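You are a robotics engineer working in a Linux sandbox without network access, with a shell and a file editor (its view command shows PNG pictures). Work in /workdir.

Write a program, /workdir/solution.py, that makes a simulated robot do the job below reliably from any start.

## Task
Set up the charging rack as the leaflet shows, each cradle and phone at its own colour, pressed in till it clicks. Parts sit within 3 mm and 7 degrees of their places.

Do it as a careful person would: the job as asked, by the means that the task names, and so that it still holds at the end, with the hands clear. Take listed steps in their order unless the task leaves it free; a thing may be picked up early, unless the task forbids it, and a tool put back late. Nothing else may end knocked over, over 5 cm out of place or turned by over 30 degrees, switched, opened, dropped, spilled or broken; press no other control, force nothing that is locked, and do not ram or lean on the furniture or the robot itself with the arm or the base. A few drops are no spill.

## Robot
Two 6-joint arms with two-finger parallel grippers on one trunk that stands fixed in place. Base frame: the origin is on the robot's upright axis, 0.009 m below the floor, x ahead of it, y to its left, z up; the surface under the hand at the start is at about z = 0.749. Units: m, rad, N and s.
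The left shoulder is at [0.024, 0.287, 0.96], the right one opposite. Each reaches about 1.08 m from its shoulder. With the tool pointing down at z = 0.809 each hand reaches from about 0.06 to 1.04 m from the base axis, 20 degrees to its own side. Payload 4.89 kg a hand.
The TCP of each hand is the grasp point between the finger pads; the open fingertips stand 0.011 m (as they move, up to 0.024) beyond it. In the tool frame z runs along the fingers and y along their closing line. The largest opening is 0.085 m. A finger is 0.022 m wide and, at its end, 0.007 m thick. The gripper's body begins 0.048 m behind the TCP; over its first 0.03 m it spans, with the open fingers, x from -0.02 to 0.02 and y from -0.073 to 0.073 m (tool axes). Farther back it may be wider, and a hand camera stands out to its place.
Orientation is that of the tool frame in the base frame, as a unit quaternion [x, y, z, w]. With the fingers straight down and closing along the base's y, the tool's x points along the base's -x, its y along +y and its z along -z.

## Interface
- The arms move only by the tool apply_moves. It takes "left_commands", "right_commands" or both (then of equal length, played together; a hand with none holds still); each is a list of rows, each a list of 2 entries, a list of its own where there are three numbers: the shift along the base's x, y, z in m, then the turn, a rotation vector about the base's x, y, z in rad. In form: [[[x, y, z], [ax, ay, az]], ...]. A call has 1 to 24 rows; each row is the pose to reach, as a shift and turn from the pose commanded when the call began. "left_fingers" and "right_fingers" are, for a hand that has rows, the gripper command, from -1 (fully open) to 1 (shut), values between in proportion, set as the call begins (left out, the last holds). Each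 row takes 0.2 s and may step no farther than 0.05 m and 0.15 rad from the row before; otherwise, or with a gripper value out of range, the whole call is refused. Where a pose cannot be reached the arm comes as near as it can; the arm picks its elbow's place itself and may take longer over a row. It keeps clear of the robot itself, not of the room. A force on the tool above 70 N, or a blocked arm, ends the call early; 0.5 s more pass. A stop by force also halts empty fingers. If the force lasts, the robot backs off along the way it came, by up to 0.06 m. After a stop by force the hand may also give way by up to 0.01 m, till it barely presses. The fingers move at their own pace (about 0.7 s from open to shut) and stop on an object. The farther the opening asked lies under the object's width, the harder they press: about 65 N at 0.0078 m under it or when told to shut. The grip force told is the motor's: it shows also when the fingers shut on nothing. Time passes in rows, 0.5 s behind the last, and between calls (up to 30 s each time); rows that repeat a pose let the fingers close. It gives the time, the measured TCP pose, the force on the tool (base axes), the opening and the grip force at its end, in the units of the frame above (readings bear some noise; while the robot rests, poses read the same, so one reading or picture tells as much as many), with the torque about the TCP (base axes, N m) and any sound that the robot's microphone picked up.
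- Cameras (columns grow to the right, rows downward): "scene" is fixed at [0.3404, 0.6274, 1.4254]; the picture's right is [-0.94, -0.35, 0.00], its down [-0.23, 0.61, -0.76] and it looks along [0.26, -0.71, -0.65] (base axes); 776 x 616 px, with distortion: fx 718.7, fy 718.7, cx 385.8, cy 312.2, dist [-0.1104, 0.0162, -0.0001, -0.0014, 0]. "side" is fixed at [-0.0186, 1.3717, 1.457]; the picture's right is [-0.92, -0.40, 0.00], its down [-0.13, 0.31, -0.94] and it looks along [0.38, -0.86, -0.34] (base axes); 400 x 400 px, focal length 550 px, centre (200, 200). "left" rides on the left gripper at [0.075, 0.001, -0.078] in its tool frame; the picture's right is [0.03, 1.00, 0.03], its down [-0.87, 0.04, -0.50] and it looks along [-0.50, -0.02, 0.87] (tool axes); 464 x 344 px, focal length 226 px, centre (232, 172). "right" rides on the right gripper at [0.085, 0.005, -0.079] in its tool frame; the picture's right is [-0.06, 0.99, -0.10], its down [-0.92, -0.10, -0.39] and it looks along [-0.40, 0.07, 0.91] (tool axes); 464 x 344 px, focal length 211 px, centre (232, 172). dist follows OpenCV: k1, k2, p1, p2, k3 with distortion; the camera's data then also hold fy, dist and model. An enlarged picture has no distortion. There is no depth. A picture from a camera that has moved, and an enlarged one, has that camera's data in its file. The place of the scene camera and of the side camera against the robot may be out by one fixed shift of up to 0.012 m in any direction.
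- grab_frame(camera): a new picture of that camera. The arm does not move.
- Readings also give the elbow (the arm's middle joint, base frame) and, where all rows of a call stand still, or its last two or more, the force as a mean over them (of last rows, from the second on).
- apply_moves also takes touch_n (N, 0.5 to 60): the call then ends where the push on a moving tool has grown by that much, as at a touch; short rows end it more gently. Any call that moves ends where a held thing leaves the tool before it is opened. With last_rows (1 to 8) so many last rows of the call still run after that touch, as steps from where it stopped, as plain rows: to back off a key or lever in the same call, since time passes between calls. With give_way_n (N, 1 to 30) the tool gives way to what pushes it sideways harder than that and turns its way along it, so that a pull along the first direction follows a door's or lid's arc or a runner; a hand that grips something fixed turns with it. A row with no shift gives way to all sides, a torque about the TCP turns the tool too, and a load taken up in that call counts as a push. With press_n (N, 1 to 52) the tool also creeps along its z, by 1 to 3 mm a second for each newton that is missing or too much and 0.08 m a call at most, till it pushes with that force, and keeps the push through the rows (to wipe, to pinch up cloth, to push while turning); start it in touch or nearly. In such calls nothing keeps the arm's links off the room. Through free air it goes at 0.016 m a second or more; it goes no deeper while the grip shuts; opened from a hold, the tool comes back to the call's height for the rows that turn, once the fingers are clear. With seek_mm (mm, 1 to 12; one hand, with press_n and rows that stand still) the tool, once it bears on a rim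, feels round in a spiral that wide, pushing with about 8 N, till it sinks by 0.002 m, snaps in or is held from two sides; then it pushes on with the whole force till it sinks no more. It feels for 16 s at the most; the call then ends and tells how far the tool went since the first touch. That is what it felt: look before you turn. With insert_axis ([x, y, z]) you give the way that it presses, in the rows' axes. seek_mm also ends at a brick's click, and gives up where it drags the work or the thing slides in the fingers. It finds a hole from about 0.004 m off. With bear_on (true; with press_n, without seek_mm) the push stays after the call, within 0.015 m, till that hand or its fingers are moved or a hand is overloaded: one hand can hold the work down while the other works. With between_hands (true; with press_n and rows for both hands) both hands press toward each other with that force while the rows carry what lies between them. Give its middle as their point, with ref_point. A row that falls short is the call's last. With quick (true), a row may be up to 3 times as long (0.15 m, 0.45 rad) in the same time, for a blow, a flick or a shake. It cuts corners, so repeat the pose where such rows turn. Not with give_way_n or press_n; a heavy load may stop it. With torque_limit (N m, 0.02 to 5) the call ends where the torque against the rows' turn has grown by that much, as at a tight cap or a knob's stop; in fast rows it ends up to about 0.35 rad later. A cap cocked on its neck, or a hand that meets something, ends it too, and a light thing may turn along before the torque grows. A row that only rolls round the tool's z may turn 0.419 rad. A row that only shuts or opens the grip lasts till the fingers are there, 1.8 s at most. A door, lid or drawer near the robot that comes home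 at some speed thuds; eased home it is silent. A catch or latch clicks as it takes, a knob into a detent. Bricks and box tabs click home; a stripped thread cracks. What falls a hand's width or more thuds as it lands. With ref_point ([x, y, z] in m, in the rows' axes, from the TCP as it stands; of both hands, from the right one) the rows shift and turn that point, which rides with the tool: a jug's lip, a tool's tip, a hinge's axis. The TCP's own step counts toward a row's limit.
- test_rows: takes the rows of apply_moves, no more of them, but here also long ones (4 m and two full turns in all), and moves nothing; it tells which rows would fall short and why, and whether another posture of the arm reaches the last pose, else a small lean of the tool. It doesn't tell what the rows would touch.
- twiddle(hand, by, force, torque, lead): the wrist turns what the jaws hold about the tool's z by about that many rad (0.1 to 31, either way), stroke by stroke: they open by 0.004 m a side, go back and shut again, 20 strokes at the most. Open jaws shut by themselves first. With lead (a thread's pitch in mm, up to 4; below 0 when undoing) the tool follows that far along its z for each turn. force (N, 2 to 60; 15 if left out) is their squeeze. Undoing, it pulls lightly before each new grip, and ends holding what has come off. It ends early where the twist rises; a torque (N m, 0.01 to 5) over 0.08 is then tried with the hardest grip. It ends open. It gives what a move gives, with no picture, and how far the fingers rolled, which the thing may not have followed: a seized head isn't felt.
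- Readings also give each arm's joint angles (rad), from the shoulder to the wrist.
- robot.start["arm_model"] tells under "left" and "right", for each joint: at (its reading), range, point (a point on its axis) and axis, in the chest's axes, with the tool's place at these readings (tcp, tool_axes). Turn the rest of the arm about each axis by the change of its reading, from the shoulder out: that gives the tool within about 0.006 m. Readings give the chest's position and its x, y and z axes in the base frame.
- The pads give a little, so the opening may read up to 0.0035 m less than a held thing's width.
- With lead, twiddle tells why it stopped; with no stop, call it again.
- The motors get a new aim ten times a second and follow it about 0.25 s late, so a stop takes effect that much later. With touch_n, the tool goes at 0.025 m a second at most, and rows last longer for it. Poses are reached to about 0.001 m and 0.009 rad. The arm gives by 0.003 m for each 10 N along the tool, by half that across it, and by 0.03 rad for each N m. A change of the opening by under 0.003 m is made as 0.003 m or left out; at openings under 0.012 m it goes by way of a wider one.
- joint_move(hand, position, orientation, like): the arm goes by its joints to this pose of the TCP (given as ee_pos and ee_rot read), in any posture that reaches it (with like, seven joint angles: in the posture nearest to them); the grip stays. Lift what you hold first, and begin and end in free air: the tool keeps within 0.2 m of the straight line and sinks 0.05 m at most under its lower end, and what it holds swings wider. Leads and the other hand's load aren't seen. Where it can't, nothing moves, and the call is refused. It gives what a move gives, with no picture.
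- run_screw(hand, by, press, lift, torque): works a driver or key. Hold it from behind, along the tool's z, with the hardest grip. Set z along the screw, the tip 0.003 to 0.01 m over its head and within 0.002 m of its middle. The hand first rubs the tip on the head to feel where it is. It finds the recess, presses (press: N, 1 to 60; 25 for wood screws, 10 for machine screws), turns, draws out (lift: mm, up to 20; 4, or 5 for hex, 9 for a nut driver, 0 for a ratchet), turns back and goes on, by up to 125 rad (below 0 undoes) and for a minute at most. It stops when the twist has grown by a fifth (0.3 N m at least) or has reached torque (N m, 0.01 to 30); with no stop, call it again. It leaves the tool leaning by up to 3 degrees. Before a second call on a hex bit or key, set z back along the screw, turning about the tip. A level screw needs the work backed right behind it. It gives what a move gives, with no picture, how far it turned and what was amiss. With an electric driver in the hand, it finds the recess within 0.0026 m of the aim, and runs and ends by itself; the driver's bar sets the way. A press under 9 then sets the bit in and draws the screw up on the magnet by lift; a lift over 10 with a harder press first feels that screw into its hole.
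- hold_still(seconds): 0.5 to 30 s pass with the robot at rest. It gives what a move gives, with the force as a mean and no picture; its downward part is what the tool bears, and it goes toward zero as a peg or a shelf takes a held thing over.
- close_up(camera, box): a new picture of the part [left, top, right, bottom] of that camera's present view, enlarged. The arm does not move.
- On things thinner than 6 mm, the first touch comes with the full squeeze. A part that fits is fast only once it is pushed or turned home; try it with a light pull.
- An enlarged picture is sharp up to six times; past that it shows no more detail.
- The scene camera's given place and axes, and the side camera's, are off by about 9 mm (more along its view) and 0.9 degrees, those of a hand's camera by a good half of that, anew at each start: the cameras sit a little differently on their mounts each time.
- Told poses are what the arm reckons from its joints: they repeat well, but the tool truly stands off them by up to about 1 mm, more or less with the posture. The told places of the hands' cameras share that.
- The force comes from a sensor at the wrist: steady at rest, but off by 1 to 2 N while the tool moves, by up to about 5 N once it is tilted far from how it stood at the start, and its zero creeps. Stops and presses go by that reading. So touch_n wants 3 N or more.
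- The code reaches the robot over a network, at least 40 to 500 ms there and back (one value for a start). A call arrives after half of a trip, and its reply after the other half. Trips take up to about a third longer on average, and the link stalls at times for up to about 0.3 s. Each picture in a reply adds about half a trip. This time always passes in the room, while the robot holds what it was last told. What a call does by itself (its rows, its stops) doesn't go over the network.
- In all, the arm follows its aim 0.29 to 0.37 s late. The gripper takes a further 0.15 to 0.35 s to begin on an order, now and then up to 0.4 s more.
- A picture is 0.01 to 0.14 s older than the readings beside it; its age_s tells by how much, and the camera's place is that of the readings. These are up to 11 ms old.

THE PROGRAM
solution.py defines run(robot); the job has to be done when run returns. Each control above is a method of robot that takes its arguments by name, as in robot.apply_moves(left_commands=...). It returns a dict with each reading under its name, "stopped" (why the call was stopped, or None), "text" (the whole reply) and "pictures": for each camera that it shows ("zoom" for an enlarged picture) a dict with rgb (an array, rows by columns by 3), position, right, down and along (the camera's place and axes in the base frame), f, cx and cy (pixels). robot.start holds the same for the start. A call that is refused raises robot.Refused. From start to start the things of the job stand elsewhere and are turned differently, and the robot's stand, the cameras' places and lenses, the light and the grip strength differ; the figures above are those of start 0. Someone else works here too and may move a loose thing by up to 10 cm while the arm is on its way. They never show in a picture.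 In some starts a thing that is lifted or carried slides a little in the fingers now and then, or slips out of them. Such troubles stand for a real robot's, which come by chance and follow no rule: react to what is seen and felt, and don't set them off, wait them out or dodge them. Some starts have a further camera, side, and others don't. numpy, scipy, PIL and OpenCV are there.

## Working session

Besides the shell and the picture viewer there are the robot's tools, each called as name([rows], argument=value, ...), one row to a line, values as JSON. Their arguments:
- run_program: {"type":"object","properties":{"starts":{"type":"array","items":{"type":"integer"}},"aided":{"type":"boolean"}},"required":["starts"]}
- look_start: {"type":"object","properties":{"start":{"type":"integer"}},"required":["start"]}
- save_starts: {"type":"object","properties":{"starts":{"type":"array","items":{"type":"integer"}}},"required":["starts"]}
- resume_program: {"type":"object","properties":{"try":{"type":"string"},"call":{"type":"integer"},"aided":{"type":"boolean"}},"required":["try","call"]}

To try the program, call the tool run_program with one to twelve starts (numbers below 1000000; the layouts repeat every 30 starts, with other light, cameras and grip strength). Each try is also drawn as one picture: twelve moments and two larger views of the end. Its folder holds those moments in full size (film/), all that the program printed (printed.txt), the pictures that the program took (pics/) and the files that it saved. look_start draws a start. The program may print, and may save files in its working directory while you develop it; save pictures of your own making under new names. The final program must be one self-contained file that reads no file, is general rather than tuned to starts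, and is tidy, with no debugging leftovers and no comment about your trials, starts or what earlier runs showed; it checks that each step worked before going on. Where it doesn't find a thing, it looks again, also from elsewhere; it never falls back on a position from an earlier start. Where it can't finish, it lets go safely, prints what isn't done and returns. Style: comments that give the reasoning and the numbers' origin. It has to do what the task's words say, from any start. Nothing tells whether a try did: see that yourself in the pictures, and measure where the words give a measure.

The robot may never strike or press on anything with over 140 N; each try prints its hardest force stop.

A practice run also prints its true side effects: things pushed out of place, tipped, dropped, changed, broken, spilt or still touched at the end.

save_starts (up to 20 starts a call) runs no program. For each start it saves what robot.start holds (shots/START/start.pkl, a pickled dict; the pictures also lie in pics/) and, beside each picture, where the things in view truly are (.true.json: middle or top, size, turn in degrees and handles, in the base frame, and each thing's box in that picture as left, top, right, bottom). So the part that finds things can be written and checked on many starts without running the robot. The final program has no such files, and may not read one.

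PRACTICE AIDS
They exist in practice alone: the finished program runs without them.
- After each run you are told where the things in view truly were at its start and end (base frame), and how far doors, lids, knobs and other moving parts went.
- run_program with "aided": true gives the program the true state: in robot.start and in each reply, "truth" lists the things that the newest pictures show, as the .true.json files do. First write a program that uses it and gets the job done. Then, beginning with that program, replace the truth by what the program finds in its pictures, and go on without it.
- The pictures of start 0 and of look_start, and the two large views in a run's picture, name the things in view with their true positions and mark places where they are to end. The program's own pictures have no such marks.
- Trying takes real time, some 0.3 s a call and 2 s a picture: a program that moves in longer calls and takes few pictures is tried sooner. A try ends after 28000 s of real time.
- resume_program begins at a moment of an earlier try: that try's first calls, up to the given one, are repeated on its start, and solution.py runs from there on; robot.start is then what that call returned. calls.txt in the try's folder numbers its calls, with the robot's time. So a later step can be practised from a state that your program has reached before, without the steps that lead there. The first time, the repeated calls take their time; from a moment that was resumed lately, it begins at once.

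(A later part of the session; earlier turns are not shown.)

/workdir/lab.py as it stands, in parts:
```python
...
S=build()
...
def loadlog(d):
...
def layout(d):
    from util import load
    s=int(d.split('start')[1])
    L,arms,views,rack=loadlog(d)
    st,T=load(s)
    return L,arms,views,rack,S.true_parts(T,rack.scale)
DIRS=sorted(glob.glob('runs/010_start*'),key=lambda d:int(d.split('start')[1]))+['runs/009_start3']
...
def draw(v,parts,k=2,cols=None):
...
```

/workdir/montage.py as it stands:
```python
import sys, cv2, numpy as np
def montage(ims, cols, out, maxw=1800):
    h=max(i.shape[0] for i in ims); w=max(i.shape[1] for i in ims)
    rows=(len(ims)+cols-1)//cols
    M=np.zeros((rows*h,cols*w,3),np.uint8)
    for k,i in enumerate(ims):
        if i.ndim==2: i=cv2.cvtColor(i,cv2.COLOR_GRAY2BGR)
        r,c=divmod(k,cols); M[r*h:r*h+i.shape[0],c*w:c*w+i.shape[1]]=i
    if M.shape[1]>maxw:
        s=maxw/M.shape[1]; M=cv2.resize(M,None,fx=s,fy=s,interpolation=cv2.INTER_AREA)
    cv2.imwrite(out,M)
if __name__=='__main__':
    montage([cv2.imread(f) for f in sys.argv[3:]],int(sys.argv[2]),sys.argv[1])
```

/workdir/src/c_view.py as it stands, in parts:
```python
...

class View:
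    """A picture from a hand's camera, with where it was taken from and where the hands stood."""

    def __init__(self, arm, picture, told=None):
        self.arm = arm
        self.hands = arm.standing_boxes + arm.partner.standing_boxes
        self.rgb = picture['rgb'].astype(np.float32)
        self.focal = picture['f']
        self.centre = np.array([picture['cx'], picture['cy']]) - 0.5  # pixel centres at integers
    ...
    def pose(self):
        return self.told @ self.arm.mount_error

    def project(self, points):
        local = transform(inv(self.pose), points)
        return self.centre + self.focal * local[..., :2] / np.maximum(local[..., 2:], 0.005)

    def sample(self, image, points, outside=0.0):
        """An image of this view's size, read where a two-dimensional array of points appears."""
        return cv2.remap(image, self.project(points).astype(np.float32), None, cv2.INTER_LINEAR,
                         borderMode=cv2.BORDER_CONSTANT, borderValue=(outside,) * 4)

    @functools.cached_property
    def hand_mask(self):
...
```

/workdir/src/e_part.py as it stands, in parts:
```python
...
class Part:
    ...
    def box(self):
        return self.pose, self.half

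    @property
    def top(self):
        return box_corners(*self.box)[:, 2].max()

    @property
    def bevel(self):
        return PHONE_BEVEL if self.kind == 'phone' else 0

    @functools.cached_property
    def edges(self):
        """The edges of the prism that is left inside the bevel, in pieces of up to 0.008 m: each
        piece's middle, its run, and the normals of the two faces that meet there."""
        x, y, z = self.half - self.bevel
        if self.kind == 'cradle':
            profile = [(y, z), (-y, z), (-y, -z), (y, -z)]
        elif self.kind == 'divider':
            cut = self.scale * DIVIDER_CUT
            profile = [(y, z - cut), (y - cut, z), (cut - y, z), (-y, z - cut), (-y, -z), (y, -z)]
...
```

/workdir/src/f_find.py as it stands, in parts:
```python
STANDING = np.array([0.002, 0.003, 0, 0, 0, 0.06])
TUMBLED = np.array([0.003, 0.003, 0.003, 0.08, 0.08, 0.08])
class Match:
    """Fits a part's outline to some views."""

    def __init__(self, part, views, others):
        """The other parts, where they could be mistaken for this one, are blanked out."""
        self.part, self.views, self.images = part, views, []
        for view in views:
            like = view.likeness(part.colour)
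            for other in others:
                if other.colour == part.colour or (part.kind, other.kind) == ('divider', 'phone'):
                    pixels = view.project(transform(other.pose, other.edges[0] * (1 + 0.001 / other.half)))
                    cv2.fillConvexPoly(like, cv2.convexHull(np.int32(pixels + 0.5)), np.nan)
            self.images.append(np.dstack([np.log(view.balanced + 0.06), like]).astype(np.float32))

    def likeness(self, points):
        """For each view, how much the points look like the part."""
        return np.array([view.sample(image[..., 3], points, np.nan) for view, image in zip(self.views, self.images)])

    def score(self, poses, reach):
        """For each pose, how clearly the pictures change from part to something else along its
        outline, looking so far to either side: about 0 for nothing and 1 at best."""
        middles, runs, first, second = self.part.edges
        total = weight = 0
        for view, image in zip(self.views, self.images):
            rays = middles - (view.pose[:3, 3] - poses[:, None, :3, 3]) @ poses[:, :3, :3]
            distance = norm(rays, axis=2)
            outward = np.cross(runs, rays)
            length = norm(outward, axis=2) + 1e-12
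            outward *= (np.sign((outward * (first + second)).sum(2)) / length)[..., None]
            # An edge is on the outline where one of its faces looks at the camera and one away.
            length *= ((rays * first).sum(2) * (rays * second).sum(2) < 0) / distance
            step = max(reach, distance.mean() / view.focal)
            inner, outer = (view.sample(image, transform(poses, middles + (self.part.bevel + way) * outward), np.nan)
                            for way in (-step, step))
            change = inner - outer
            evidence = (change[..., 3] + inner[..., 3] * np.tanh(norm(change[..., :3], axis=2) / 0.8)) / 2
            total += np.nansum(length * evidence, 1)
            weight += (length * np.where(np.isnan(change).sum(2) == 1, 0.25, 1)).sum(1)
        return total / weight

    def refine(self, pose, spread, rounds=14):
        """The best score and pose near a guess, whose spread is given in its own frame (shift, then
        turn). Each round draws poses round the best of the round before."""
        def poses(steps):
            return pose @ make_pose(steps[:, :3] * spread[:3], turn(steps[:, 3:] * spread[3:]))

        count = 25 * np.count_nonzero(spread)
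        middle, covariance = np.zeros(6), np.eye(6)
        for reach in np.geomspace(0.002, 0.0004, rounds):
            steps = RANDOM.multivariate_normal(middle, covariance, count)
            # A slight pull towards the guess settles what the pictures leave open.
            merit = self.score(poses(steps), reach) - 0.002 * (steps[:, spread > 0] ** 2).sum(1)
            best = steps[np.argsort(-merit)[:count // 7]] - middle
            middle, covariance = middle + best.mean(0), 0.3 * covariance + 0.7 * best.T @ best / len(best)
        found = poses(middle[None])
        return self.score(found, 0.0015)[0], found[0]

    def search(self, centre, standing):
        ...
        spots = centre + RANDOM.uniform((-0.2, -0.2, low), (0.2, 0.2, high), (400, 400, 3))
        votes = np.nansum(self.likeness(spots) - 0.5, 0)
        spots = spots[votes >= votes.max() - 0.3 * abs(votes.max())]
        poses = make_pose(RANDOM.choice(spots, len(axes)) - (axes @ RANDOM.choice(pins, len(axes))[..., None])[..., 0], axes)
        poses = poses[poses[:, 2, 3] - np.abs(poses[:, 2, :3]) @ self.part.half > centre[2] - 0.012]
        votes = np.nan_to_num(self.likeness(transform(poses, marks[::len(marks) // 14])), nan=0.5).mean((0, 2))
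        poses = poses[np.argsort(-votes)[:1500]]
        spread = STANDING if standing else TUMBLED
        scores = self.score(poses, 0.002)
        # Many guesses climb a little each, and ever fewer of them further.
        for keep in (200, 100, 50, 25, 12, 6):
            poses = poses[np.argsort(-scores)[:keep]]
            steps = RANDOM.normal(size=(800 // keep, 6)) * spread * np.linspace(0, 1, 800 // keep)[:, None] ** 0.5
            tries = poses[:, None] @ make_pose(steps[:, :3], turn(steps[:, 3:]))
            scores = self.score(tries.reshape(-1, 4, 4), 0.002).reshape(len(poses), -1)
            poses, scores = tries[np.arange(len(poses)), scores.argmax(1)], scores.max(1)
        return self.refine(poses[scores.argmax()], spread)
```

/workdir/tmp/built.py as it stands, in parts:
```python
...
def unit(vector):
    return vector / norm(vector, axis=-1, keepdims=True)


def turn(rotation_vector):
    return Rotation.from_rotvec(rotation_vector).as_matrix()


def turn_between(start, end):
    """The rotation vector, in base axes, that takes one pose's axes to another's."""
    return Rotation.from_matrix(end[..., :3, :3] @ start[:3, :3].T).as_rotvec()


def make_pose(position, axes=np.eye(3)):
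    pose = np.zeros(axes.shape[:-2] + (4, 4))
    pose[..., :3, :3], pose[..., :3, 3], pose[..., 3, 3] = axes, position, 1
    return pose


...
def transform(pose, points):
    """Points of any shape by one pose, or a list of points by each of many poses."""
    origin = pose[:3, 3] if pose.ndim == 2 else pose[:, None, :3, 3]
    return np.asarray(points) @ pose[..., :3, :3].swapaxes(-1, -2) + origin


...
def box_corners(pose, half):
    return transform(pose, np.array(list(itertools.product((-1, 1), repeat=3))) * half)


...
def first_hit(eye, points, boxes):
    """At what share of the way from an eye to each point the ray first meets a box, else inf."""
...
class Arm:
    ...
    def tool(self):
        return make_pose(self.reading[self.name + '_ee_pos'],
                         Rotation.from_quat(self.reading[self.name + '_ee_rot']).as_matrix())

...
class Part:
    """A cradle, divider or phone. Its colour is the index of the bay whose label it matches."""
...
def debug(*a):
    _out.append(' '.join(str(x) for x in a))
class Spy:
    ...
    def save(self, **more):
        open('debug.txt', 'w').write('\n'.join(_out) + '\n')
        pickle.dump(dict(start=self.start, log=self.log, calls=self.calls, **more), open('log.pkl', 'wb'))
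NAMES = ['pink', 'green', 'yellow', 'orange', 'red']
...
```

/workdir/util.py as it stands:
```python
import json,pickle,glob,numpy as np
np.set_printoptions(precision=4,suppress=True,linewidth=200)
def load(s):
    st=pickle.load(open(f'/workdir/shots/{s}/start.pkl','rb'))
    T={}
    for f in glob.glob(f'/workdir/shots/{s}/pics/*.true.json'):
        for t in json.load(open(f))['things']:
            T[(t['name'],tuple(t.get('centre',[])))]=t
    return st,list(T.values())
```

View /workdir/tmp/m.png

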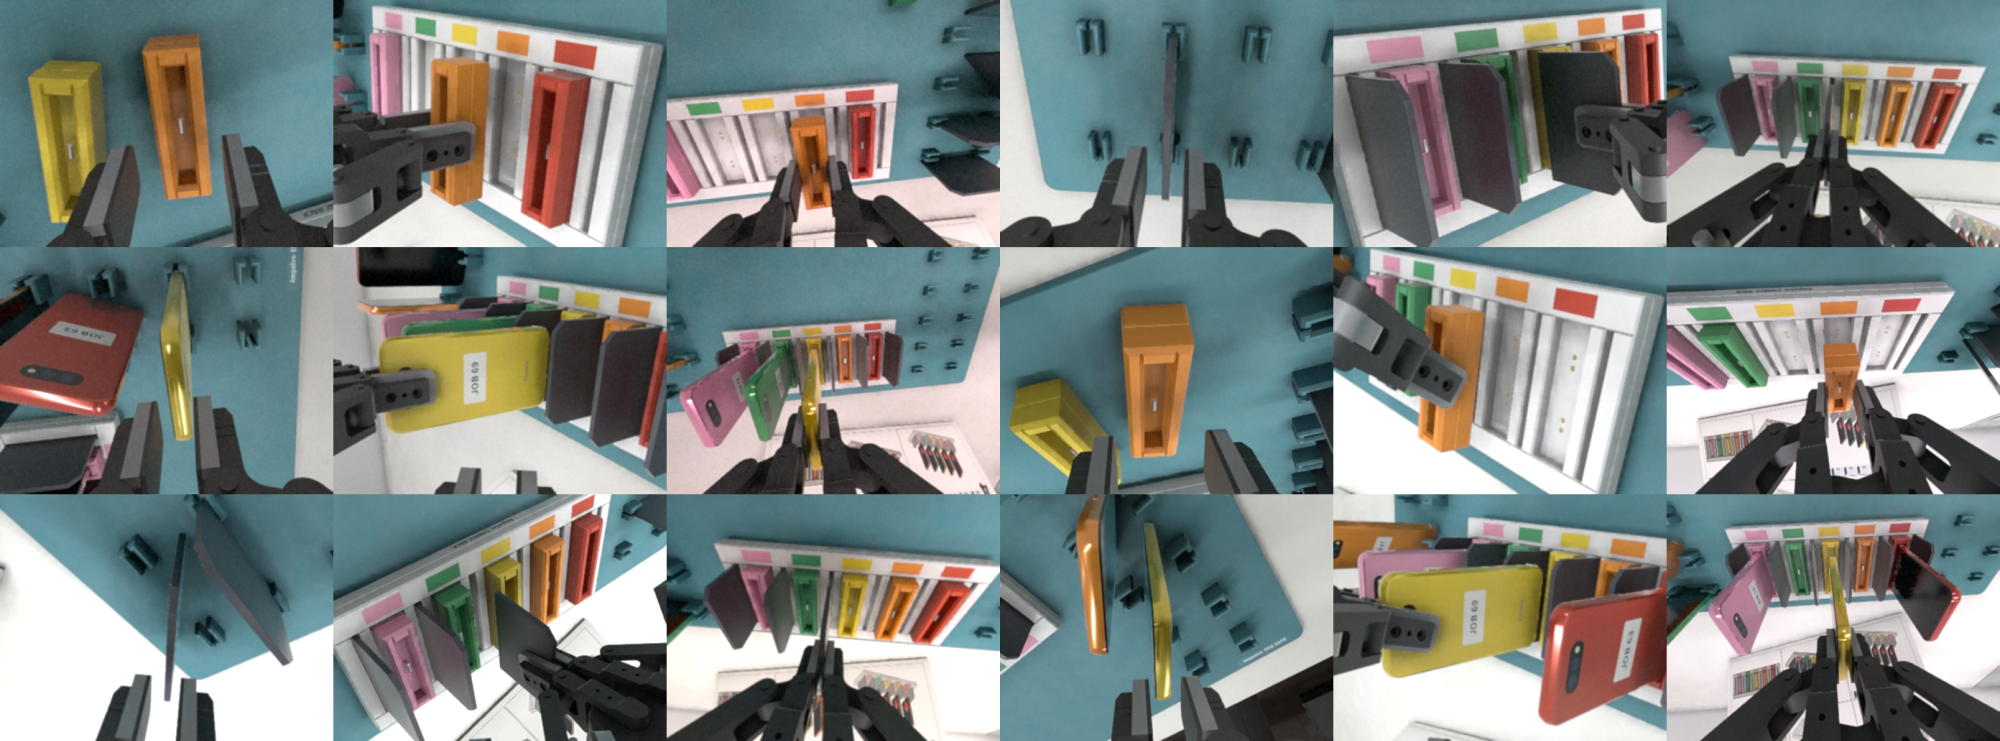

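```bash
cd /workdir && python3 - <<'E'
import re
p='src/f_find.py'; s=open(p).read()
a=s.index('    def __init__(self, part, views, others):'); b=s.index('    def refine(')
new='''    def __init__(self, part, views, others):
        """Of the other things, those are blanked out that could be mistaken for the part or, if
        its pose is roughly known, stand in front of it."""
        self.part, self.views, self.likes, self.colours = part, views, [], []
        for view in views:
            like = view.likeness(part.colour)
            for other in others:
                if part.resembles(other) or part.pose is not None and (
                        first_hit(view.pose[:3, 3], transform(part.pose, part.edges[0]), [other.box]) < 1).any():
                    pixels = view.project(box_corners(other.box[0], other.box[1] + 0.0005))
                    cv2.fillConvexPoly(like, cv2.convexHull(np.int32(pixels + 0.5)), np.nan)
            self.likes.append(like)
            self.colours.append(view.balanced ** GAMMA)

    def likeness(self, points):
        """For each view, how much the points look like the part."""
        return np.array([view.sample(like, points, np.nan) for view, like in zip(self.views, self.likes)])

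    def score(self, poses, reach, excused=0.0):
        """For each pose, how clearly the pictures change from part to something else along its
        outline, looking so far to either side: about 0 for nothing and 1 at best. Blanked stretches
        are excused by this share. Hues mix over 2 px at an edge, so they are read farther off."""
        middles, runs, first, second = self.part.edges
        total = weight = 0
        for view, like, colours in zip(self.views, self.likes, self.colours):
            rays = middles - (view.pose[:3, 3] - poses[:, None, :3, 3]) @ poses[:, :3, :3]
            # An edge is on the outline where one of its faces looks at the camera and one away.
            outline = (rays * first).sum(2) * (rays * second).sum(2) < 0
            used = outline.any(0)
            outward = np.cross(runs[used], rays[:, used])
            length, distance = norm(outward, axis=2) + 1e-12, norm(rays[:, used], axis=2)
            outward *= (np.sign((outward * (first + second)[used]).sum(2)) / length)[..., None]
            length *= outline[:, used] / distance
            edge, beyond = (view.project(transform(poses, middles[used] + (self.part.bevel + way) * outward))
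                            for way in (0, reach))
            span = norm(beyond - edge, axis=2, keepdims=True) + 1e-9

            def either_side(image, least):
                step = (beyond - edge) * np.maximum(1, least / span)
                return (read(image, edge + way, np.nan) for way in (-step, step))

            inner, outer = either_side(like, WIDE)
            contrast = np.tanh(norm(np.subtract(*either_side(colours, NARROW)), axis=2) / CONTRAST)
            total += np.nansum(length * (inner - outer + inner * contrast) / 2, 1)
            weight += (length * (1 - excused * (np.isnan(inner - outer) & np.isfinite(contrast)))).sum(1)
        return total / weight

'''
s=s[:a]+new+s[b:]
s=s.replace("STANDING = np","GAMMA, WIDE, NARROW, CONTRAST = 1.0, 3, 1, 0.3\nSTANDING = np")
s=s.replace("return self.score(found, 0.0015)[0], found[0]","return self.score(found, 0.0015, 0.75)[0], found[0]")
s=s.replace("scores = self.score(poses, 0.002)","scores = self.score(poses, 0.002, 0.75)").replace("self.score(tries.reshape(-1, 4, 4), 0.002)","self.score(tries.reshape(-1, 4, 4), 0.002, 0.75)")
open(p,'w').write(s)
p='src/c_view.py'; s=open(p).read()
s=s.replace('''class View:''','''def read(image, pixels, outside):
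    return cv2.remap(image, pixels.astype(np.float32), None, cv2.INTER_LINEAR,
                     borderMode=cv2.BORDER_CONSTANT, borderValue=(outside,) * 4)


class View:''')
s=s.replace('''        return cv2.remap(image, self.project(points).astype(np.float32), None, cv2.INTER_LINEAR,
                         borderMode=cv2.BORDER_CONSTANT, borderValue=(outside,) * 4)

    @functools''','''        return read(image, self.project(points), outside)

    @functools''')
open(p,'w').write(s)
p='src/e_part.py'; s=open(p).read()
s=s.replace('''    @functools.cached_property
    def edges''','''    def resembles(self, other):
        """A phone's screen is as dark as a divider."""
        return isinstance(other, Part) and (other.colour == self.colour or (self.kind, other.kind) == ('divider', 'phone'))

    @functools.cached_property
    def edges''')
open(p,'w').write(s)
E
cat > t6.py <<'E'
from lab import *
import time
np.set_printoptions(precision=2,suppress=True,linewidth=250)
SETS=[(1,3,1,.3),(1,3,1,.15),(0.5,3,1,.15),(1,4,1.5,.3)]
def job(d):
    L,arms,views,rack,truth=layout(d); res=[]
    for st in SETS:
      S.GAMMA,S.WIDE,S.NARROW,S.CONTRAST=st; out=[]
      for kind in ('cradle','divider','phone'):
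        vs=[v for v in views if v.tag==kind]; E=[];Rp=[];Z=[]
        for t in truth:
            if t.kind!=kind: continue
            m=S.Match(t,vs,[o for o in truth if o is not t])
            ps=[m.refine(t.pose@S.make_pose(np.random.normal(size=3)*(0.001,0.002,0),S.turn(np.random.normal()*0.03*S.UP)),S.STANDING)[1] for _ in range(2)]
            E.append(ps[0][:3,3]-t.pose[:3,3]); Rp.append((np.linalg.inv(ps[0])@ps[1])[:2,3])
            q=m.refine(ps[0],S.TUMBLED*0.5)[1]; Z.append([(q[2,3]-t.pose[2,3])*1000,np.degrees(np.arccos(q[2,2]))])
        E=np.array(E)*1000
        out.append(np.r_[np.abs(E.mean(0)[:2]),E.std(0)[:2],np.abs(Rp).max(0)*1000,np.mean(Z,0)])
      res.append(out)
    return res
if __name__=='__main__':
    cv2.setNumThreads(1)
    from multiprocessing import Pool
    with Pool(2) as P: R=np.array(P.map(job,DIRS[:8]))
    for st,r in zip(SETS,R.mean(0)): print(st,*r)
E
time python3 t6.py
```

```text
(1, 3, 1, 0.3) [ 0.52  0.44  0.28  0.39  0.03  0.05 -1.37  1.36] [ 0.3   0.44  0.34  0.36  0.08  0.21 -0.1   0.63] [0.42 0.54 0.31 0.32 0.04 0.11 0.23 0.64]
(1, 3, 1, 0.15) [ 0.53  0.45  0.3   0.35  0.02  0.07 -0.86  1.37] [ 0.3   0.46  0.34  0.35  0.04  0.19 -0.08  0.59] [0.43 0.55 0.35 0.33 0.11 0.2  0.52 0.68]
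(0.5, 3, 1, 0.15) [ 0.52  0.43  0.3   0.34  0.03  0.09 -0.89  1.41] [ 0.29  0.46  0.35  0.35  0.04  0.13 -0.03  0.67] [0.42 0.56 0.31 0.32 0.05 0.12 0.44 0.75]
(1, 4, 1.5, 0.3) [ 0.54  0.44  0.34  0.41  0.06  0.11 -1.13  1.15] [ 0.31  0.46  0.36  0.36  0.04  0.17 -0.12  0.74] [0.48 0.54 0.36 0.37 0.05 0.31 0.49 0.69]
real	3m5.553s
user	6m4.588s
sys	0m0.962s
```

```bash
cd /workdir && sed -i 's/GAMMA, WIDE, NARROW, CONTRAST = 1.0, 3, 1, 0.3/GAMMA, WIDE, NARROW, CONTRAST = 1.0, 3, 1, 0.2/' src/f_find.py && cat > t9.py <<'E'
from lab import *
import time
np.set_printoptions(precision=1,suppress=True,linewidth=250)
inv=np.linalg.inv
def parts_of(v,rack):
    P=[S.Part(k,c,rack.scale,p) for k,c,p in v.extra['parts']]
    return P[v.extra['part']],[p for i,p in enumerate(P) if i!=v.extra['part']]
def tr(part,truth):
    c=[t for t in truth if t['name']==('grey' if part.colour is None else S.NAMES[part.colour])+' '+part.kind]
    return min(c,key=lambda t:np.linalg.norm(t['centre']-part.pose[:3,3]),default=None)
def job(d):
    L,arms,views,rack=loadlog(d); R=[]
    for i,v in enumerate(views):
        if v.tag=='watch':
            own=views[i+1]; part,others=parts_of(v,rack); a=arms[v.extra['arm']]; a.reading=own.reading
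            part.pose=a.tool@inv(v.extra['hold']); t=tr(part,v.truth+own.truth); t0=time.time()
            m=S.Match(part,[v,own],others)
            sp=np.array([0.0007,0.003,0.006,0.05,0.005,0.005])
            if abs(v.extra['hold'][1,1])>0.5: sp=sp[[1,0,2,4,3,5]]
            sc,p=m.refine(part.pose,sp); sc2,p2=m.refine(part.pose,sp)
            D=inv(part.pose)@p; E=S.transform(inv(p),t['centre'])*1000 if t else np.zeros(3)
            R.append((int(d.split('start')[1]),i,['cradle','divider','phone'].index(part.kind),sc*100,*D[:3,3]*1000,*np.degrees(S.turn_between(np.eye(4),D)),*E,np.abs((inv(p)@p2)[:3,3]).max()*1000,(time.time()-t0)/2))
    return R
if __name__=='__main__':
    cv2.setNumThreads(1)
    from multiprocessing import Pool
    with Pool(2) as P: R=np.array(sum(P.map(job,sorted(glob.glob('runs/013_start*'))),[]))
    np.save('tmp/R.npy',R)
    for k in range(3):
        Q=R[R[:,2]==k]; print(k,len(Q),'med',np.median(Q[:,3:],0),'\n   mad',1.48*np.median(np.abs(Q-np.median(Q,0))[:,3:],0),'min sc',Q[:,3].min())
        for q in Q[(np.abs(Q[:,10:12]).max(1)>1.5)|(np.abs(Q[:,12])>2.2)|(Q[:,13]>0.6)|(np.abs(Q[:,7])>1.5)]: print('     ',q)
E
time python3 t9.py
```

```text
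0 75 med [83.6 -0.2  0.1 -1.1  0.  -0.  -0.3  0.2  0.   0.7  0.   0.1] 
   mad [3.7 1.  0.7 0.9 0.6 0.1 0.2 1.2 0.6 0.6 0.  0. ] min sc 60.2729408391946
      [11.  28.   0.  77.9  2.1  1.1 -4.  -0.  -0.2  0.1 -2.4 -1.   4.5  0.   0.1]
      [11.  34.   0.  78.1 -0.9 -0.1  1.1  1.8 -0.  -0.4  1.1 -0.6  0.1  0.   0.1]
      [ 12.   23.    0.   76.2  -1.2  -1.7   0.8  -0.  -11.9  -0.2   0.9   2.1  -0.9   1.7   0.1]
      [ 3.  26.   0.  87.2  1.1  0.5 -1.6  1.  -0.   0.1 -1.8  0.2  1.5  0.2  0.1]
      [ 3.  32.   0.  83.   1.3  1.9 -1.6 -0.4 -0.1 -0.3 -1.6 -0.4  0.8  0.   0.1]
      [ 5.  23.   0.  82.8 -1.3 -0.9 -1.6 -0.3 -0.  -0.3  1.7  0.7  0.7  0.   0.1]
      [ 5.  34.   0.  85.3  0.6 -0.5 -1.9  1.7 -0.   0.2 -0.9  0.5  1.2  0.   0.1]
      [ 6.  31.   0.  81.4 -1.7 -0.5 -1.1  0.3 -0.  -0.3  1.8  0.6  1.4  0.3  0.1]
      [ 7.  20.   0.  86.5  0.8  0.4 -1.7 -0.1 -0.  -0.4 -1.7 -0.7  0.9  0.   0.1]
      [ 7.  23.   0.  85.1  1.   1.5 -1.5 -1.4  0.2 -0.2 -1.3 -2.1  1.5  0.2  0.1]
      [ 7.  33.   0.  81.5  0.8  2.  -0.2 -0.5  0.2 -0.3 -1.  -2.   0.7  0.   0.1]
      [ 7.  35.   0.  79.   0.6  1.9  0.2 -0.4  0.3 -0.2 -1.  -1.6  0.5  0.7  0.1]
      [ 8.  20.   0.  83.9  0.5  0.3 -1.8 -0.5  0.1 -0.3 -1.8 -0.4  0.6  0.   0.1]
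      [ 8.  23.   0.  77.3 -0.3 -0.8 -3.1 -1.5 -0.  -0.1  1.   0.1  1.1  0.   0.1]
      [ 8.  26.   0.  86.3  0.9  0.5 -0.6 -0.4  0.1 -0.1 -1.8 -0.1  1.   0.   0.1]
1 86 med [60.6 -0.  -0.  -0.2  0.   0.   0.1 -0.2 -0.1  0.2  0.   0.1] 
   mad [7.5 0.4 1.  1.1 0.6 0.2 0.2 0.5 0.7 0.9 0.  0. ] min sc 46.330028550195934
      [ 0.  41.   1.  51.3  0.2 -0.  -1.  -1.9 -0.  -0.1 -0.3  0.   0.9  0.1  0.1]
      [ 0.  44.   1.  47.5  1.2 -2.  -0.4  0.6 -0.   0.1 -1.   1.7 -0.5  0.   0.1]
      [10.  35.   1.  62.9  0.2 -3.1 -2.5 -0.6  0.1 -0.  -0.5  3.3  2.8  0.   0.1]
      [10.  38.   1.  53.3 -0.5  2.2 -6.1 -0.6 -0.   0.1  0.1 -2.1  2.3  0.1  0.1]
      [10.  41.   1.  56.1 -0.5  2.1 -1.   0.9  0.   0.2  0.1 -2.1  1.   0.1  0.1]
      [10.  66.   1.  51.1 -0.9 -0.  -0.2 -0.2  1.8  0.2  0.2 -0.4  0.2  1.2  0.1]
      [10.  68.   1.  47.9 -1.7 -0.1  0.9 -0.   0.5  0.1  1.2  0.6 -1.4  1.1  0.1]
      [11.  40.   1.  55.   0.1 -0.4 -2.9  2.8  0.1  0.3 -0.2  1.1  2.9  0.   0.1]
      [12.  37.   1.  72.6 -0.1 -0.   1.8  1.5 -0.1  0.3  0.7 -0.4 -1.8  0.1  0.1]
      [12.  40.   1.  63.4 -0.3 -0.3 -4.1  1.6 -0.1  0.3  0.6 -1.3 -1.7  0.   0.1]
      [ 2.  44.   1.  46.3 -1.2  2.5  0.9 -1.4  0.   0.1  1.2 -2.  -1.3  0.4  0.1]
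      [ 2.  53.   1.  57.7  0.4 -0.4 -0.1  0.   0.3  0.1 -0.3  0.1  0.   0.9  0.1]
      [ 3.  50.   1.  69.9  0.2  1.4 -1.5 -1.6  0.   0.1 -0.2 -0.4  1.6  0.1  0.1]
      [ 4.  47.   1.  47.3 -0.1 -0.7 -2.  -2.   0.   0.3 -0.2  0.2  1.7  0.   0.1]
      [ 5.  46.   1.  63.1  1.4 -0.3  0.7  0.5  0.1  0.2 -1.5  0.5 -0.6  0.   0.1]
      [ 5.  49.   1.  57.9  1.5 -0.2  0.1  0.2 -0.   0.4 -1.6  0.5 -0.7  0.   0.1]
      [ 6.  42.   1.  51.4 -1.2  0.9 -4.7  4.5 -0.   0.1  1.7 -1.1  4.9  0.1  0.1]
      [ 6.  44.   1.  47.9 -0.7  0.5 -1.3  0.7  0.1  0.   1.5 -1.2  1.6  0.   0.1]
      [ 6.  50.   1.  64.  -1.2  0.1 -0.8  0.3  0.  -0.   2.  -0.9  1.3  0.   0.1]
      [ 6.  55.   1.  54.4 -1.   0.7 -7.8  0.7 -0.   0.1  1.6 -0.3  1.1  0.   0.1]
      [ 7.  52.   1.  63.6 -0.4  0.  -1.1 -2.9  0.1 -0.2  0.2 -0.2  1.4  0.2  0.1]
      [ 7.  55.   1.  53.9  0.1  1.6 -3.6  2.8  0.   0.1 -0.5 -0.8  2.5  0.1  0.1]
2 62 med [77.   0.4  0.1 -1.   0.  -0.  -0.  -0.6 -0.2  0.9  0.   0.2] 
   mad [6.5 0.4 0.7 0.8 0.3 0.1 0.1 0.6 0.5 0.8 0.  0. ] min sc 23.106407164545782
      [10.  84.   2.  80.4 -0.1  1.  -2.   0.   0.2 -0.1 -0.6 -0.3  2.3  0.   0.2]
      [12.  86.   2.  40.4  0.3  1.1 -0.5  1.6  0.1  0.1 -0.9 -1.1  0.4  0.   0.2]
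      [ 3.  53.   2.  68.6  1.7  0.7 -0.5  0.5 -0.2 -0.2 -1.9 -1.   0.   0.   0.2]
      [ 3.  56.   2.  74.7  1.2  0.1  0.2 -0.1 -0.  -0.2 -1.6 -0.8 -0.4  0.1  0.2]
      [ 3.  59.   2.  73.4  0.5  0.5 -1.8 -0.5  0.2  0.  -0.4 -0.3  2.3  1.1  0.2]
      [ 7.  70.   2.  75.3  0.7  1.  -1.6  0.3 -0.1 -0.1 -1.1 -1.6  0.7  0.   0.2]
      [ 8.  67.   2.  78.7  0.1  1.4 -8.   1.6  0.  -0.  -1.4  0.   1.8  0.   0.2]
      [ 9.  61.   2.  80.8 -0.8  0.4 -1.   0.1  0.3  0.   0.6  0.2  1.2  1.1  0.2]
real	0m34.880s
user	1m6.096s
sys	0m1.507s
```

```bash
cd /workdir && cat > t10.py <<'E'
from t9 import *
import copy
ims=[]
for a in sys.argv[1:]:
    s,i=map(int,a.split(','))
    L,arms,views,rack=loadlog(f'runs/013_start{s}'); v=views[i]
    own=views[i+1]; part,others=parts_of(v,rack); a=arms[v.extra['arm']]; a.reading=own.reading
    part.pose=a.tool@inv(v.extra['hold']); m=S.Match(part,[v,own],others)
    sp=np.array([0.0007,0.003,0.006,0.05,0.005,0.005])
    if abs(v.extra['hold'][1,1])>0.5: sp=sp[[1,0,2,4,3,5]]
    q=copy.copy(part); q.pose=m.refine(part.pose,sp)[1]
    for w,like in zip((v,own),m.likes):
        k=2 if w is v else 4
        im=draw(w,[part,q],k,[(0,255,0),(0,0,255)])
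        F=cv2.cvtColor(cv2.resize(np.uint8(np.nan_to_num(like,nan=0.3)*255),None,fx=k,fy=k),cv2.COLOR_GRAY2BGR)
        c=tuple(w.project(part.pose[:3,3])*k)
        ims+=[cv2.getRectSubPix(x,(500,500),c) for x in (im,F)]
montage(ims,4,'tmp/m.png',2000)
E
python3 t10.py 11,28 7,23 10,35 6,42
```

```text
(no output)
```

View /workdir/tmp/m.png

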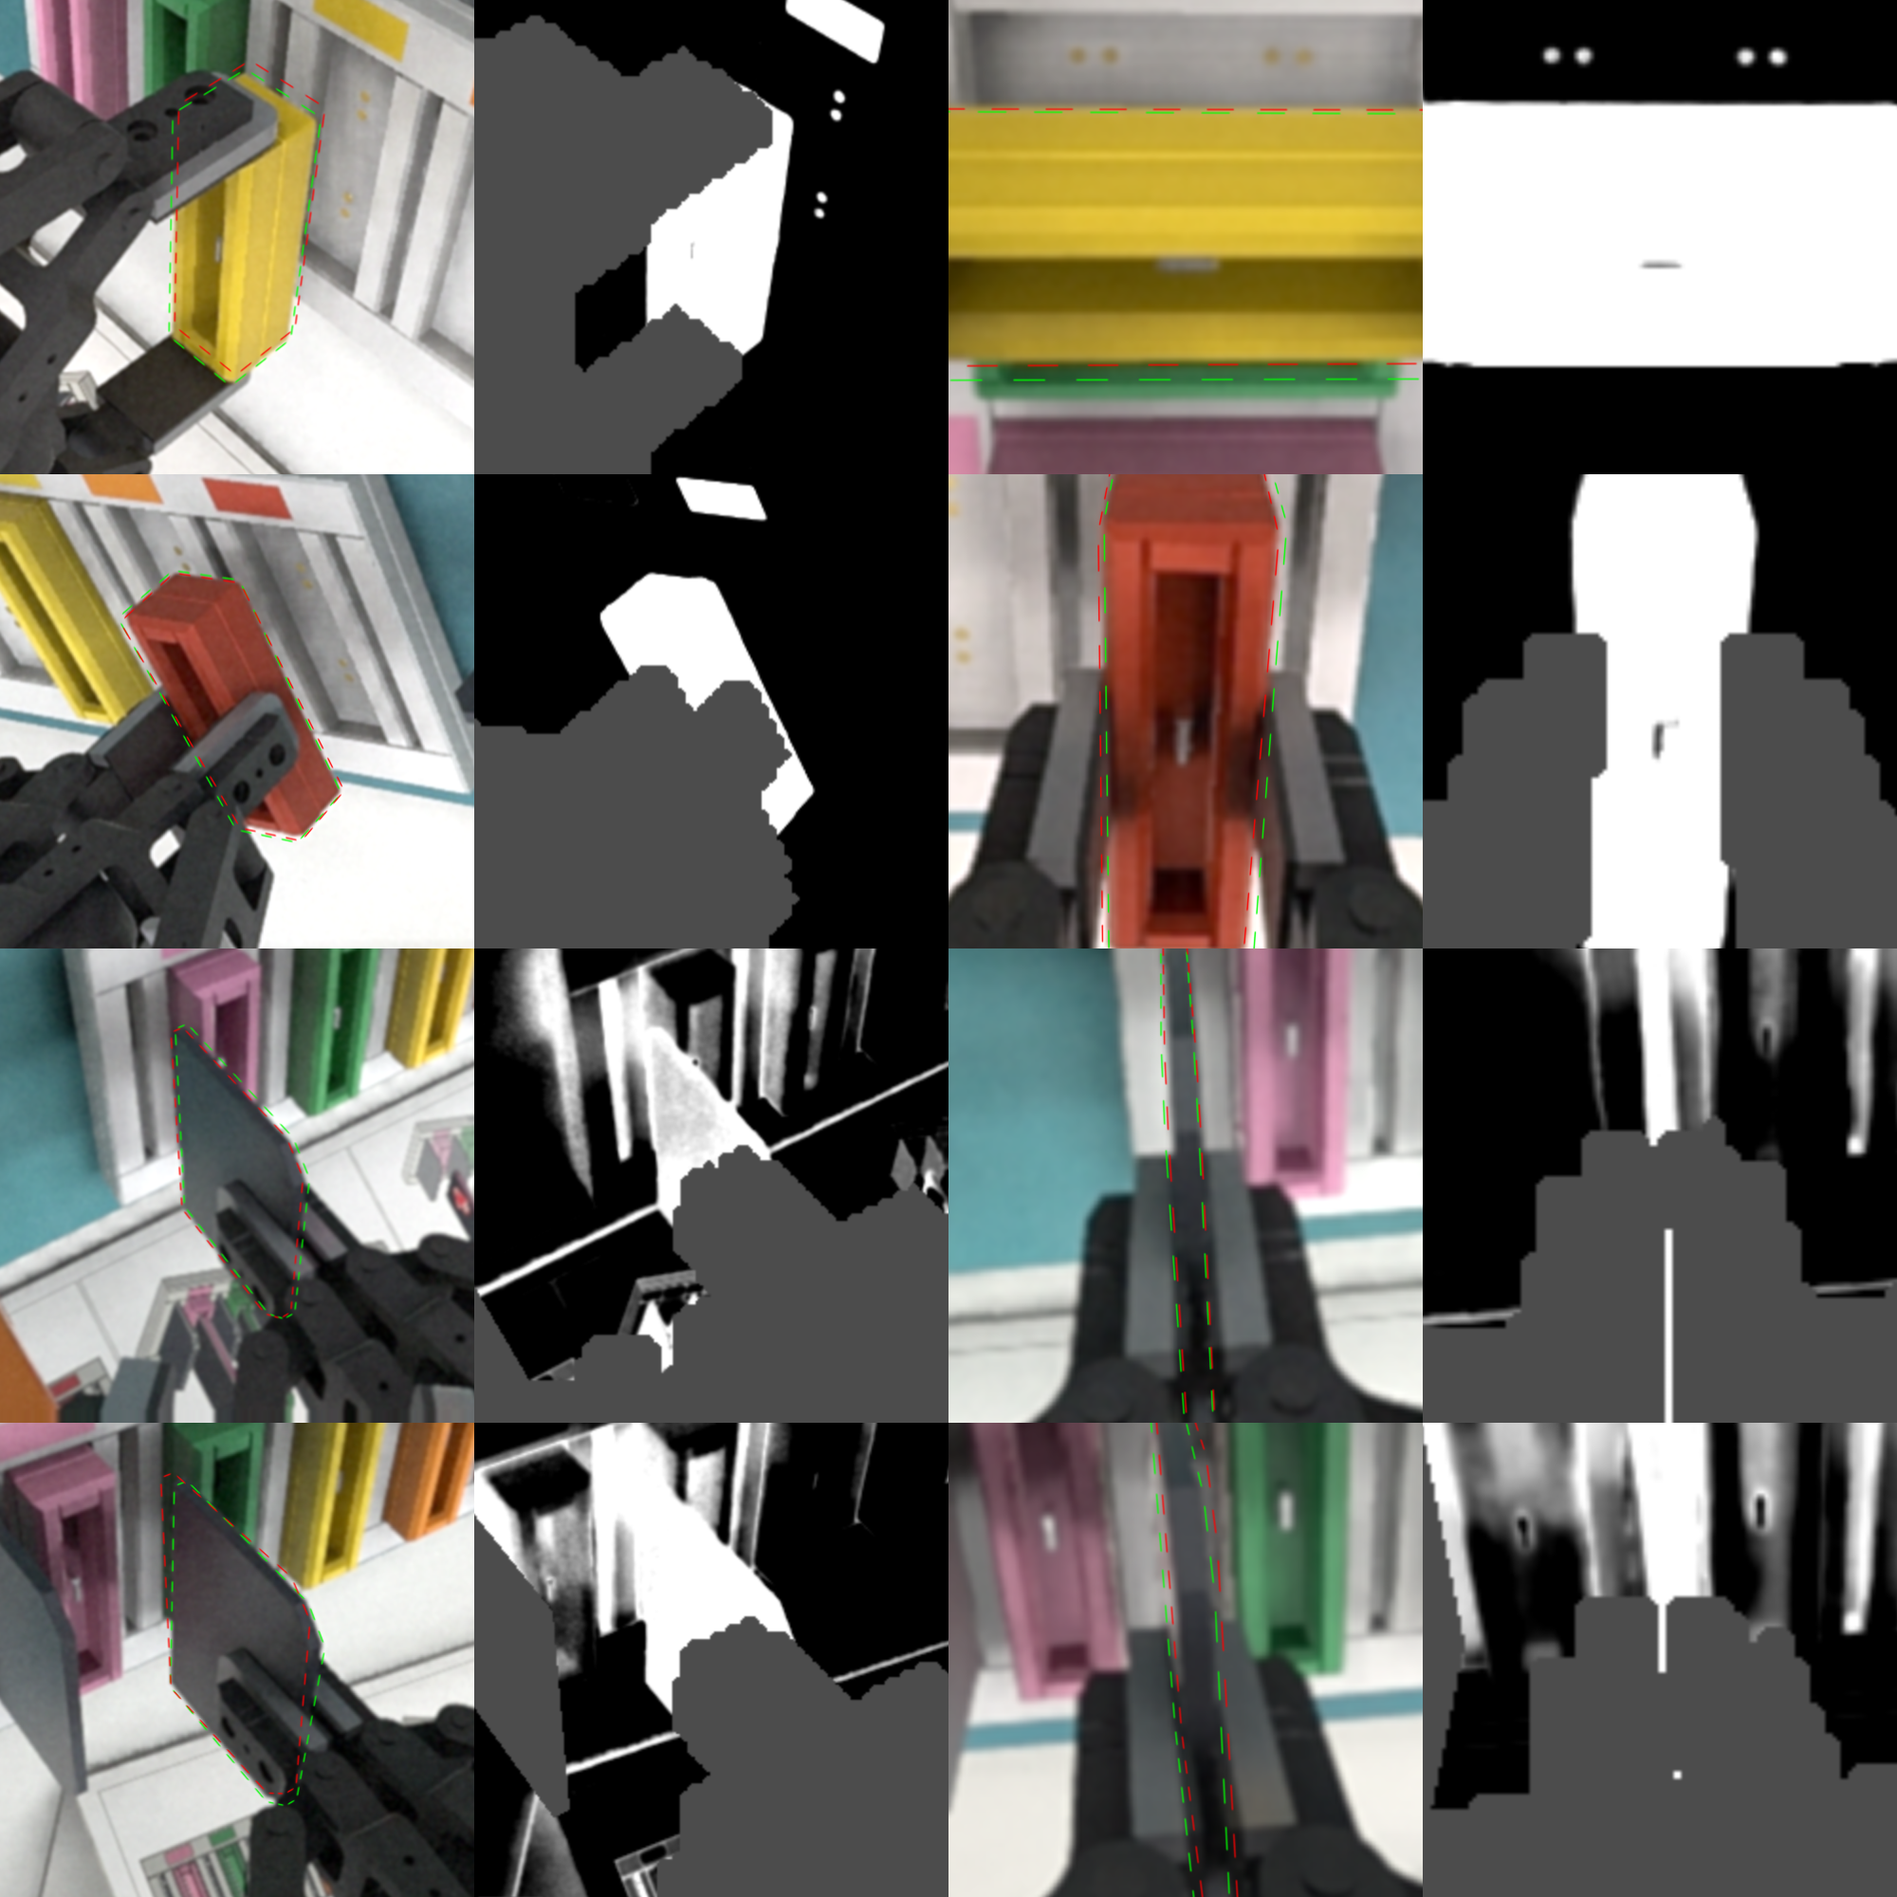

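```bash
cd /workdir && cat > t11.py <<'E'
from t9 import *
from scipy.optimize import least_squares
np.set_printoptions(precision=2,suppress=True,linewidth=250)
def edge_points(m,part,reach=0.002):
    out=[]
    mid,runs,a,b=part.edges
    for v,like,col in zip(m.views,m.likes,m.colours):
        ray=mid-S.transform(inv(part.pose),v.pose[:3,3]); on=(ray*a).sum(1)*(ray*b).sum(1)<0
        o=S.unit(np.cross(runs,ray)); o*=np.sign((o*(a+b)).sum(1))[:,None]
        px=np.linalg.norm(ray,axis=1)/v.focal*max(1,v.focal/600)
        offs=np.linspace(-reach,reach,41)
        def at(img,k): return v.sample(img,S.transform(part.pose,mid[:,None]+(part.bevel+offs+k*px[:,None])[...,None]*o[:,None]),np.nan)
        g=np.linalg.norm(at(col,-1)-at(col,1),axis=2); cl=at(like,-3)-at(like,3)
        e=g*np.clip(cl,0,1); ok=on&np.isfinite(e).all(1); e=np.nan_to_num(e); k=e.argmax(1)
        ok&=(cl[np.arange(len(k)),k]>0.6)&(k>1)&(k<39)&(np.linalg.norm(np.cross(runs,S.unit(ray)),axis=1)>0.002)
        for i in np.nonzero(ok)[0]: out.append((*mid[i],*o[i],offs[k[i]]))
    return np.array(out).reshape(-1,7)
def fit(Ps,parts,free):
    def res(x):
        r=[]
        for j,(P,p) in enumerate(zip(Ps,parts)):
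            d=x[3+6*j:9+6*j]
            mv=P[:,:3]/(p.half-p.bevel)*x[:3]/2+d[:3]+np.cross(d[3:]*20,P[:,:3])
            r+=[(mv*P[:,3:6]).sum(1)-P[:,6]*1000,d*0.05]
        return np.concatenate(r+[x[:3]*0.01])
    f=least_squares(res,np.zeros(3+6*len(Ps)),loss='soft_l1',f_scale=0.15)
    return f.x[:3],np.mean(f.x[5::6]),np.median(np.abs(f.fun))
def job(d):
    L,arms,views,rack,truth=layout(d); out=[rack.scale]
    for kind in ('cradle','divider','phone'):
        vs=[v for v in views if v.tag==kind]; Ps=[];parts=[]
        for t in truth:
            if t.kind!=kind: continue
            m=S.Match(t,vs,[o for o in truth if o is not t]); t.pose=m.refine(t.pose,S.STANDING)[1]
            Ps.append(edge_points(m,t)); parts.append(t)
        dx,dz,r=fit(Ps,parts,None); out+=[*dx,dz]
    return out
if __name__=='__main__':
    cv2.setNumThreads(1)
    from multiprocessing import Pool
    with Pool(2) as P: R=np.array(P.map(job,DIRS))
    print(R[np.argsort(R[:,0])]); print(R.mean(0))
E
time python3 t11.py; for s in 0 2 3 4 5 6 7 8; do python3 -c "
import pickle,re,numpy as np
L=pickle.load(open('runs/013_start$s/log.pkl','rb'));sc=L['rack'][1]
w=np.array([float(x) for x in re.findall(r'held off.* w ([\d.]+)',open('runs/013_start$s/debug.txt').read())])
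print(round(sc,3),[round(np.median(w[abs(w-t*sc)<2.4])-t*sc,2) for t in (24,4,9)],w[w>50]/sc)"; done
```

```text
[[ 0.93 -0.79 -0.31 -1.71 -0.3  -0.31 -0.88 -0.97  0.36 -0.31 -1.02  0.32 -0.79]
 [ 0.93 -0.75 -0.65 -1.83 -1.22 -0.35 -0.67 -0.69  0.38 -0.04 -1.22 -2.49  1.32]
 [ 0.93 -0.7  -0.46 -1.87 -0.62 -0.3  -0.66 -1.71  1.21 -0.49 -0.95 -1.17  0.27]
 [ 0.94 -0.62 -0.17 -1.89 -0.28 -0.15 -0.65 -1.26  0.41 -0.45 -0.81 -1.08  1.47]
 [ 0.94 -0.71 -0.52 -1.96  0.38 -0.46 -0.88 -0.72  1.45 -0.39 -1.01 -0.85  0.34]
 [ 0.95 -0.75 -0.46 -1.96 -0.99 -0.19 -0.68 -0.38  0.47 -0.32 -0.87 -1.63  0.91]
 [ 0.95 -0.91 -0.64 -1.95 -1.25 -0.42 -0.59 -0.04 -0.74 -0.63 -1.09 -2.03  1.31]
 [ 0.95 -0.94 -0.7  -1.75 -0.32 -0.32 -0.83 -0.13  0.11 -0.38 -1.1  -0.89  1.27]
 [ 0.96 -0.72 -0.44 -2.13 -0.96 -0.27 -1.04 -0.71 -0.07 -0.48 -1.18 -1.26  1.43]
 [ 0.96 -0.6  -0.31 -2.3  -0.9  -0.36 -0.61 -0.21 -0.11 -0.48 -0.98 -0.8   0.21]
 [ 0.96 -0.59 -0.58 -2.36 -1.89 -0.34 -0.83 -0.46 -0.33 -0.5  -0.79 -1.29  0.71]
 [ 0.96 -0.8  -0.54 -1.85 -0.58 -0.26 -0.58 -0.12  0.27 -0.43 -1.12 -1.35  0.56]
 [ 0.97 -0.79 -0.78 -2.33 -0.6  -0.33 -0.67 -0.65 -0.39 -0.63 -0.91 -0.43  0.61]]
[ 0.95 -0.74 -0.5  -1.99 -0.73 -0.31 -0.74 -0.62  0.23 -0.42 -1.   -1.15  0.74]
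0.95 [np.float64(-0.49), np.float64(-0.2), np.float64(-0.05)] []
0.96 [np.float64(-0.43), np.float64(-0.34), np.float64(0.36)] []
0.968 [np.float64(-0.52), np.float64(0.13), np.float64(0.09)] []
0.956 [np.float64(-0.14), np.float64(-0.12), np.float64(-0.1)] [79.92424685 79.92424685]
0.931 [np.float64(0.05), np.float64(-0.13), np.float64(0.12)] []
0.953 [np.float64(0.02), np.float64(-0.21), np.float64(-0.08)] []
0.952 [np.float64(-0.45), np.float64(-0.21), np.float64(-0.17)] []
0.932 [np.float64(-0.28), np.float64(-0.13), np.float64(-0.09)] []
real	0m49.186s
user	1m31.161s
sys	0m0.822s
```

```bash
cd /workdir && python3 - <<'E'
import pickle,re,numpy as np,glob
from util import load
R=[]
for d in sorted(glob.glob('runs/013_start*')):
    s=int(d.split('start')[1]); L=pickle.load(open(d+'/log.pkl','rb')); sc=L['rack'][1]; z0=L['rack'][0][2,3]
    st,T=load(s)
    z=[np.mean([t['centre'][2] for t in T if k in t['name']])-z0 for k in ('cradle','divider','phone')]
    E=[e for e in L['log'] if e['tag']=='scene'][-1]['truth']
    z2=[np.median([t['centre'][2] for t in E if k in t['name']])-z0 for k in ('cradle','divider','phone')]
    tc=[float(x) for x in re.findall(r'touch ([-\d.]+) tilt 0.0',open(d+'/debug.txt').read())]
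    R.append([sc,*np.array(z+z2)*1000/sc,np.median(tc)])
print(T[0]); print(np.array(R).round(2)); print(np.mean(R,0))
E
head -30 runs/013_start0/debug.txt
```

```text
{'name': 'grey divider', 'centre': [0.5, 0.203, 0.775], 'size': [0.004, 0.076, 0.057], 'yaw': 161.0, 'tilt': 0, 'foot_top_z': [0.746, 0.803], 'box': [241, 76, 291, 96]}
[[ 0.95 12.37 30.27 66.07 23.95 41.85 90.28  0.8 ]
 [ 0.95 11.64 29.49 65.18 23.19 42.09 89.33   nan]
 [ 0.94 12.12 30.18 66.3  23.8  41.86 90.74  0.7 ]
 [ 0.93 11.55 29.8  66.31 24.43 41.61 89.93   nan]
 [ 0.96 12.14 29.86 66.33 23.61 41.32 90.3   0.6 ]
 [ 0.97 11.81 29.38 65.55 23.18 41.78 89.33  0.2 ]
 [ 0.96 12.21 29.99 65.56 23.71 41.5  89.62   nan]
 [ 0.93 12.66 29.84 66.34 24.47 42.73 91.04   nan]
 [ 0.95 12.01 29.84 65.5  23.54 42.42 90.67   nan]
 [ 0.95 12.26 30.11 65.82 23.81 41.67 89.97  0.9 ]
 [ 0.93 12.5  29.66 66.13 24.3  42.53 90.8   1.1 ]
 [ 0.94 12.46 30.46 66.48 24.11 42.12 89.79  0.7 ]]
[ 0.9476 12.1435 29.907  65.9647 23.8427 41.9566 90.1493     nan]
16
96.0 cradle for bay 1 from the right 0 right cost -0.4 w 22.8 tilt 0
  labels (4, 3) True [0.1 0.1 0. ] held off [ 0.6 -0.  -0.4] 0 w 22.9
  proud 2.4 []
  pressed [-1.6 -2.9  8.5] [ 0.2  0.2 -0.1] [-0.2 -0.1 -4.6] []
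  touch 0.9 tilt 0.0
  pressed [-3.8 -0.9 47. ] [-0.1 -0.6 -1.8] [ -2.3  -1.5 -23. ] ['snap']
158.8 cradle for bay 5 from the right 4 right cost -0.3 w 22.8 tilt 0
  labels (3, 5) True [0.1 0.4 0. ] held off [0.1 0.  0.3] 1 w 22.3
  proud 1.6 []
  pressed [-0.5 -0.5 13. ] [ 0.3  0.  -0.2] [-0.4 -0.1 -6.9] []
  touch 0.7 tilt 0.0
  pressed [-2.4 -2.3 37.1] [-0.4 -0.6 -1.7] [ -2.9  -1.7 -20.7] ['snap']
222.8 cradle for bay 4 from the right 3 right cost -0.3 w 22.8 tilt 0
  labels (4, 5) True [-0.   0.3  0. ] held off [-0.7 -0.7 -0.5] 1 w 22.3
  proud 2.4 []
  pressed [-1.  -1.5 13.3] [ 0.3 -0.2 -0.1] [ 0.1 -0.9 -6.9] []
  touch 0.5 tilt 0.0
  pressed [-2.4 -1.  48.5] [ 0.  -0.4 -1.3] [ -3.2  -2.  -25.3] ['snap']
290.1 cradle for bay 2 from the right 1 right cost 0.9 w 22.8 tilt 15
  labels (5, 3) True [ 0.  -0.1  0. ] held off [-0.9  0.3  0.3] 0 w 22.3
  proud 2.0 []
  pressed [-1.4 -1.5 13. ] [-0.1  0.3 -0.4] [-0.2 -0.1 -6.9] []
  touch 0.9 tilt 0.0
  pressed [-3.6 -2.2 45.6] [ 0.2 -0.3 -1.9] [ -2.6  -1.5 -23. ] ['snap']
357.6 cradle for bay 3 from the right 2 right cost -0.0 w 22.8 tilt 15
  labels (5, 4) True [-0.   0.1  0. ] held off [-0.6  1.5 -5.7] 1 w 22.3
  proud 7.7 []
  labels (5, 4) True [-0.2  0.3  0. ] held off [-0.3  0.4 -0.7] 1 w 22.3
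  proud 8.0 []
numpy/_core/fromnumeric.py:3860: RuntimeWarning: Mean of empty slice.
  return _methods._mean(a, axis=axis, dtype=dtype,
numpy/_core/_methods.py:144: RuntimeWarning: invalid value encountered in scalar divide
  ret = ret.dtype.type(ret / rcount)
```

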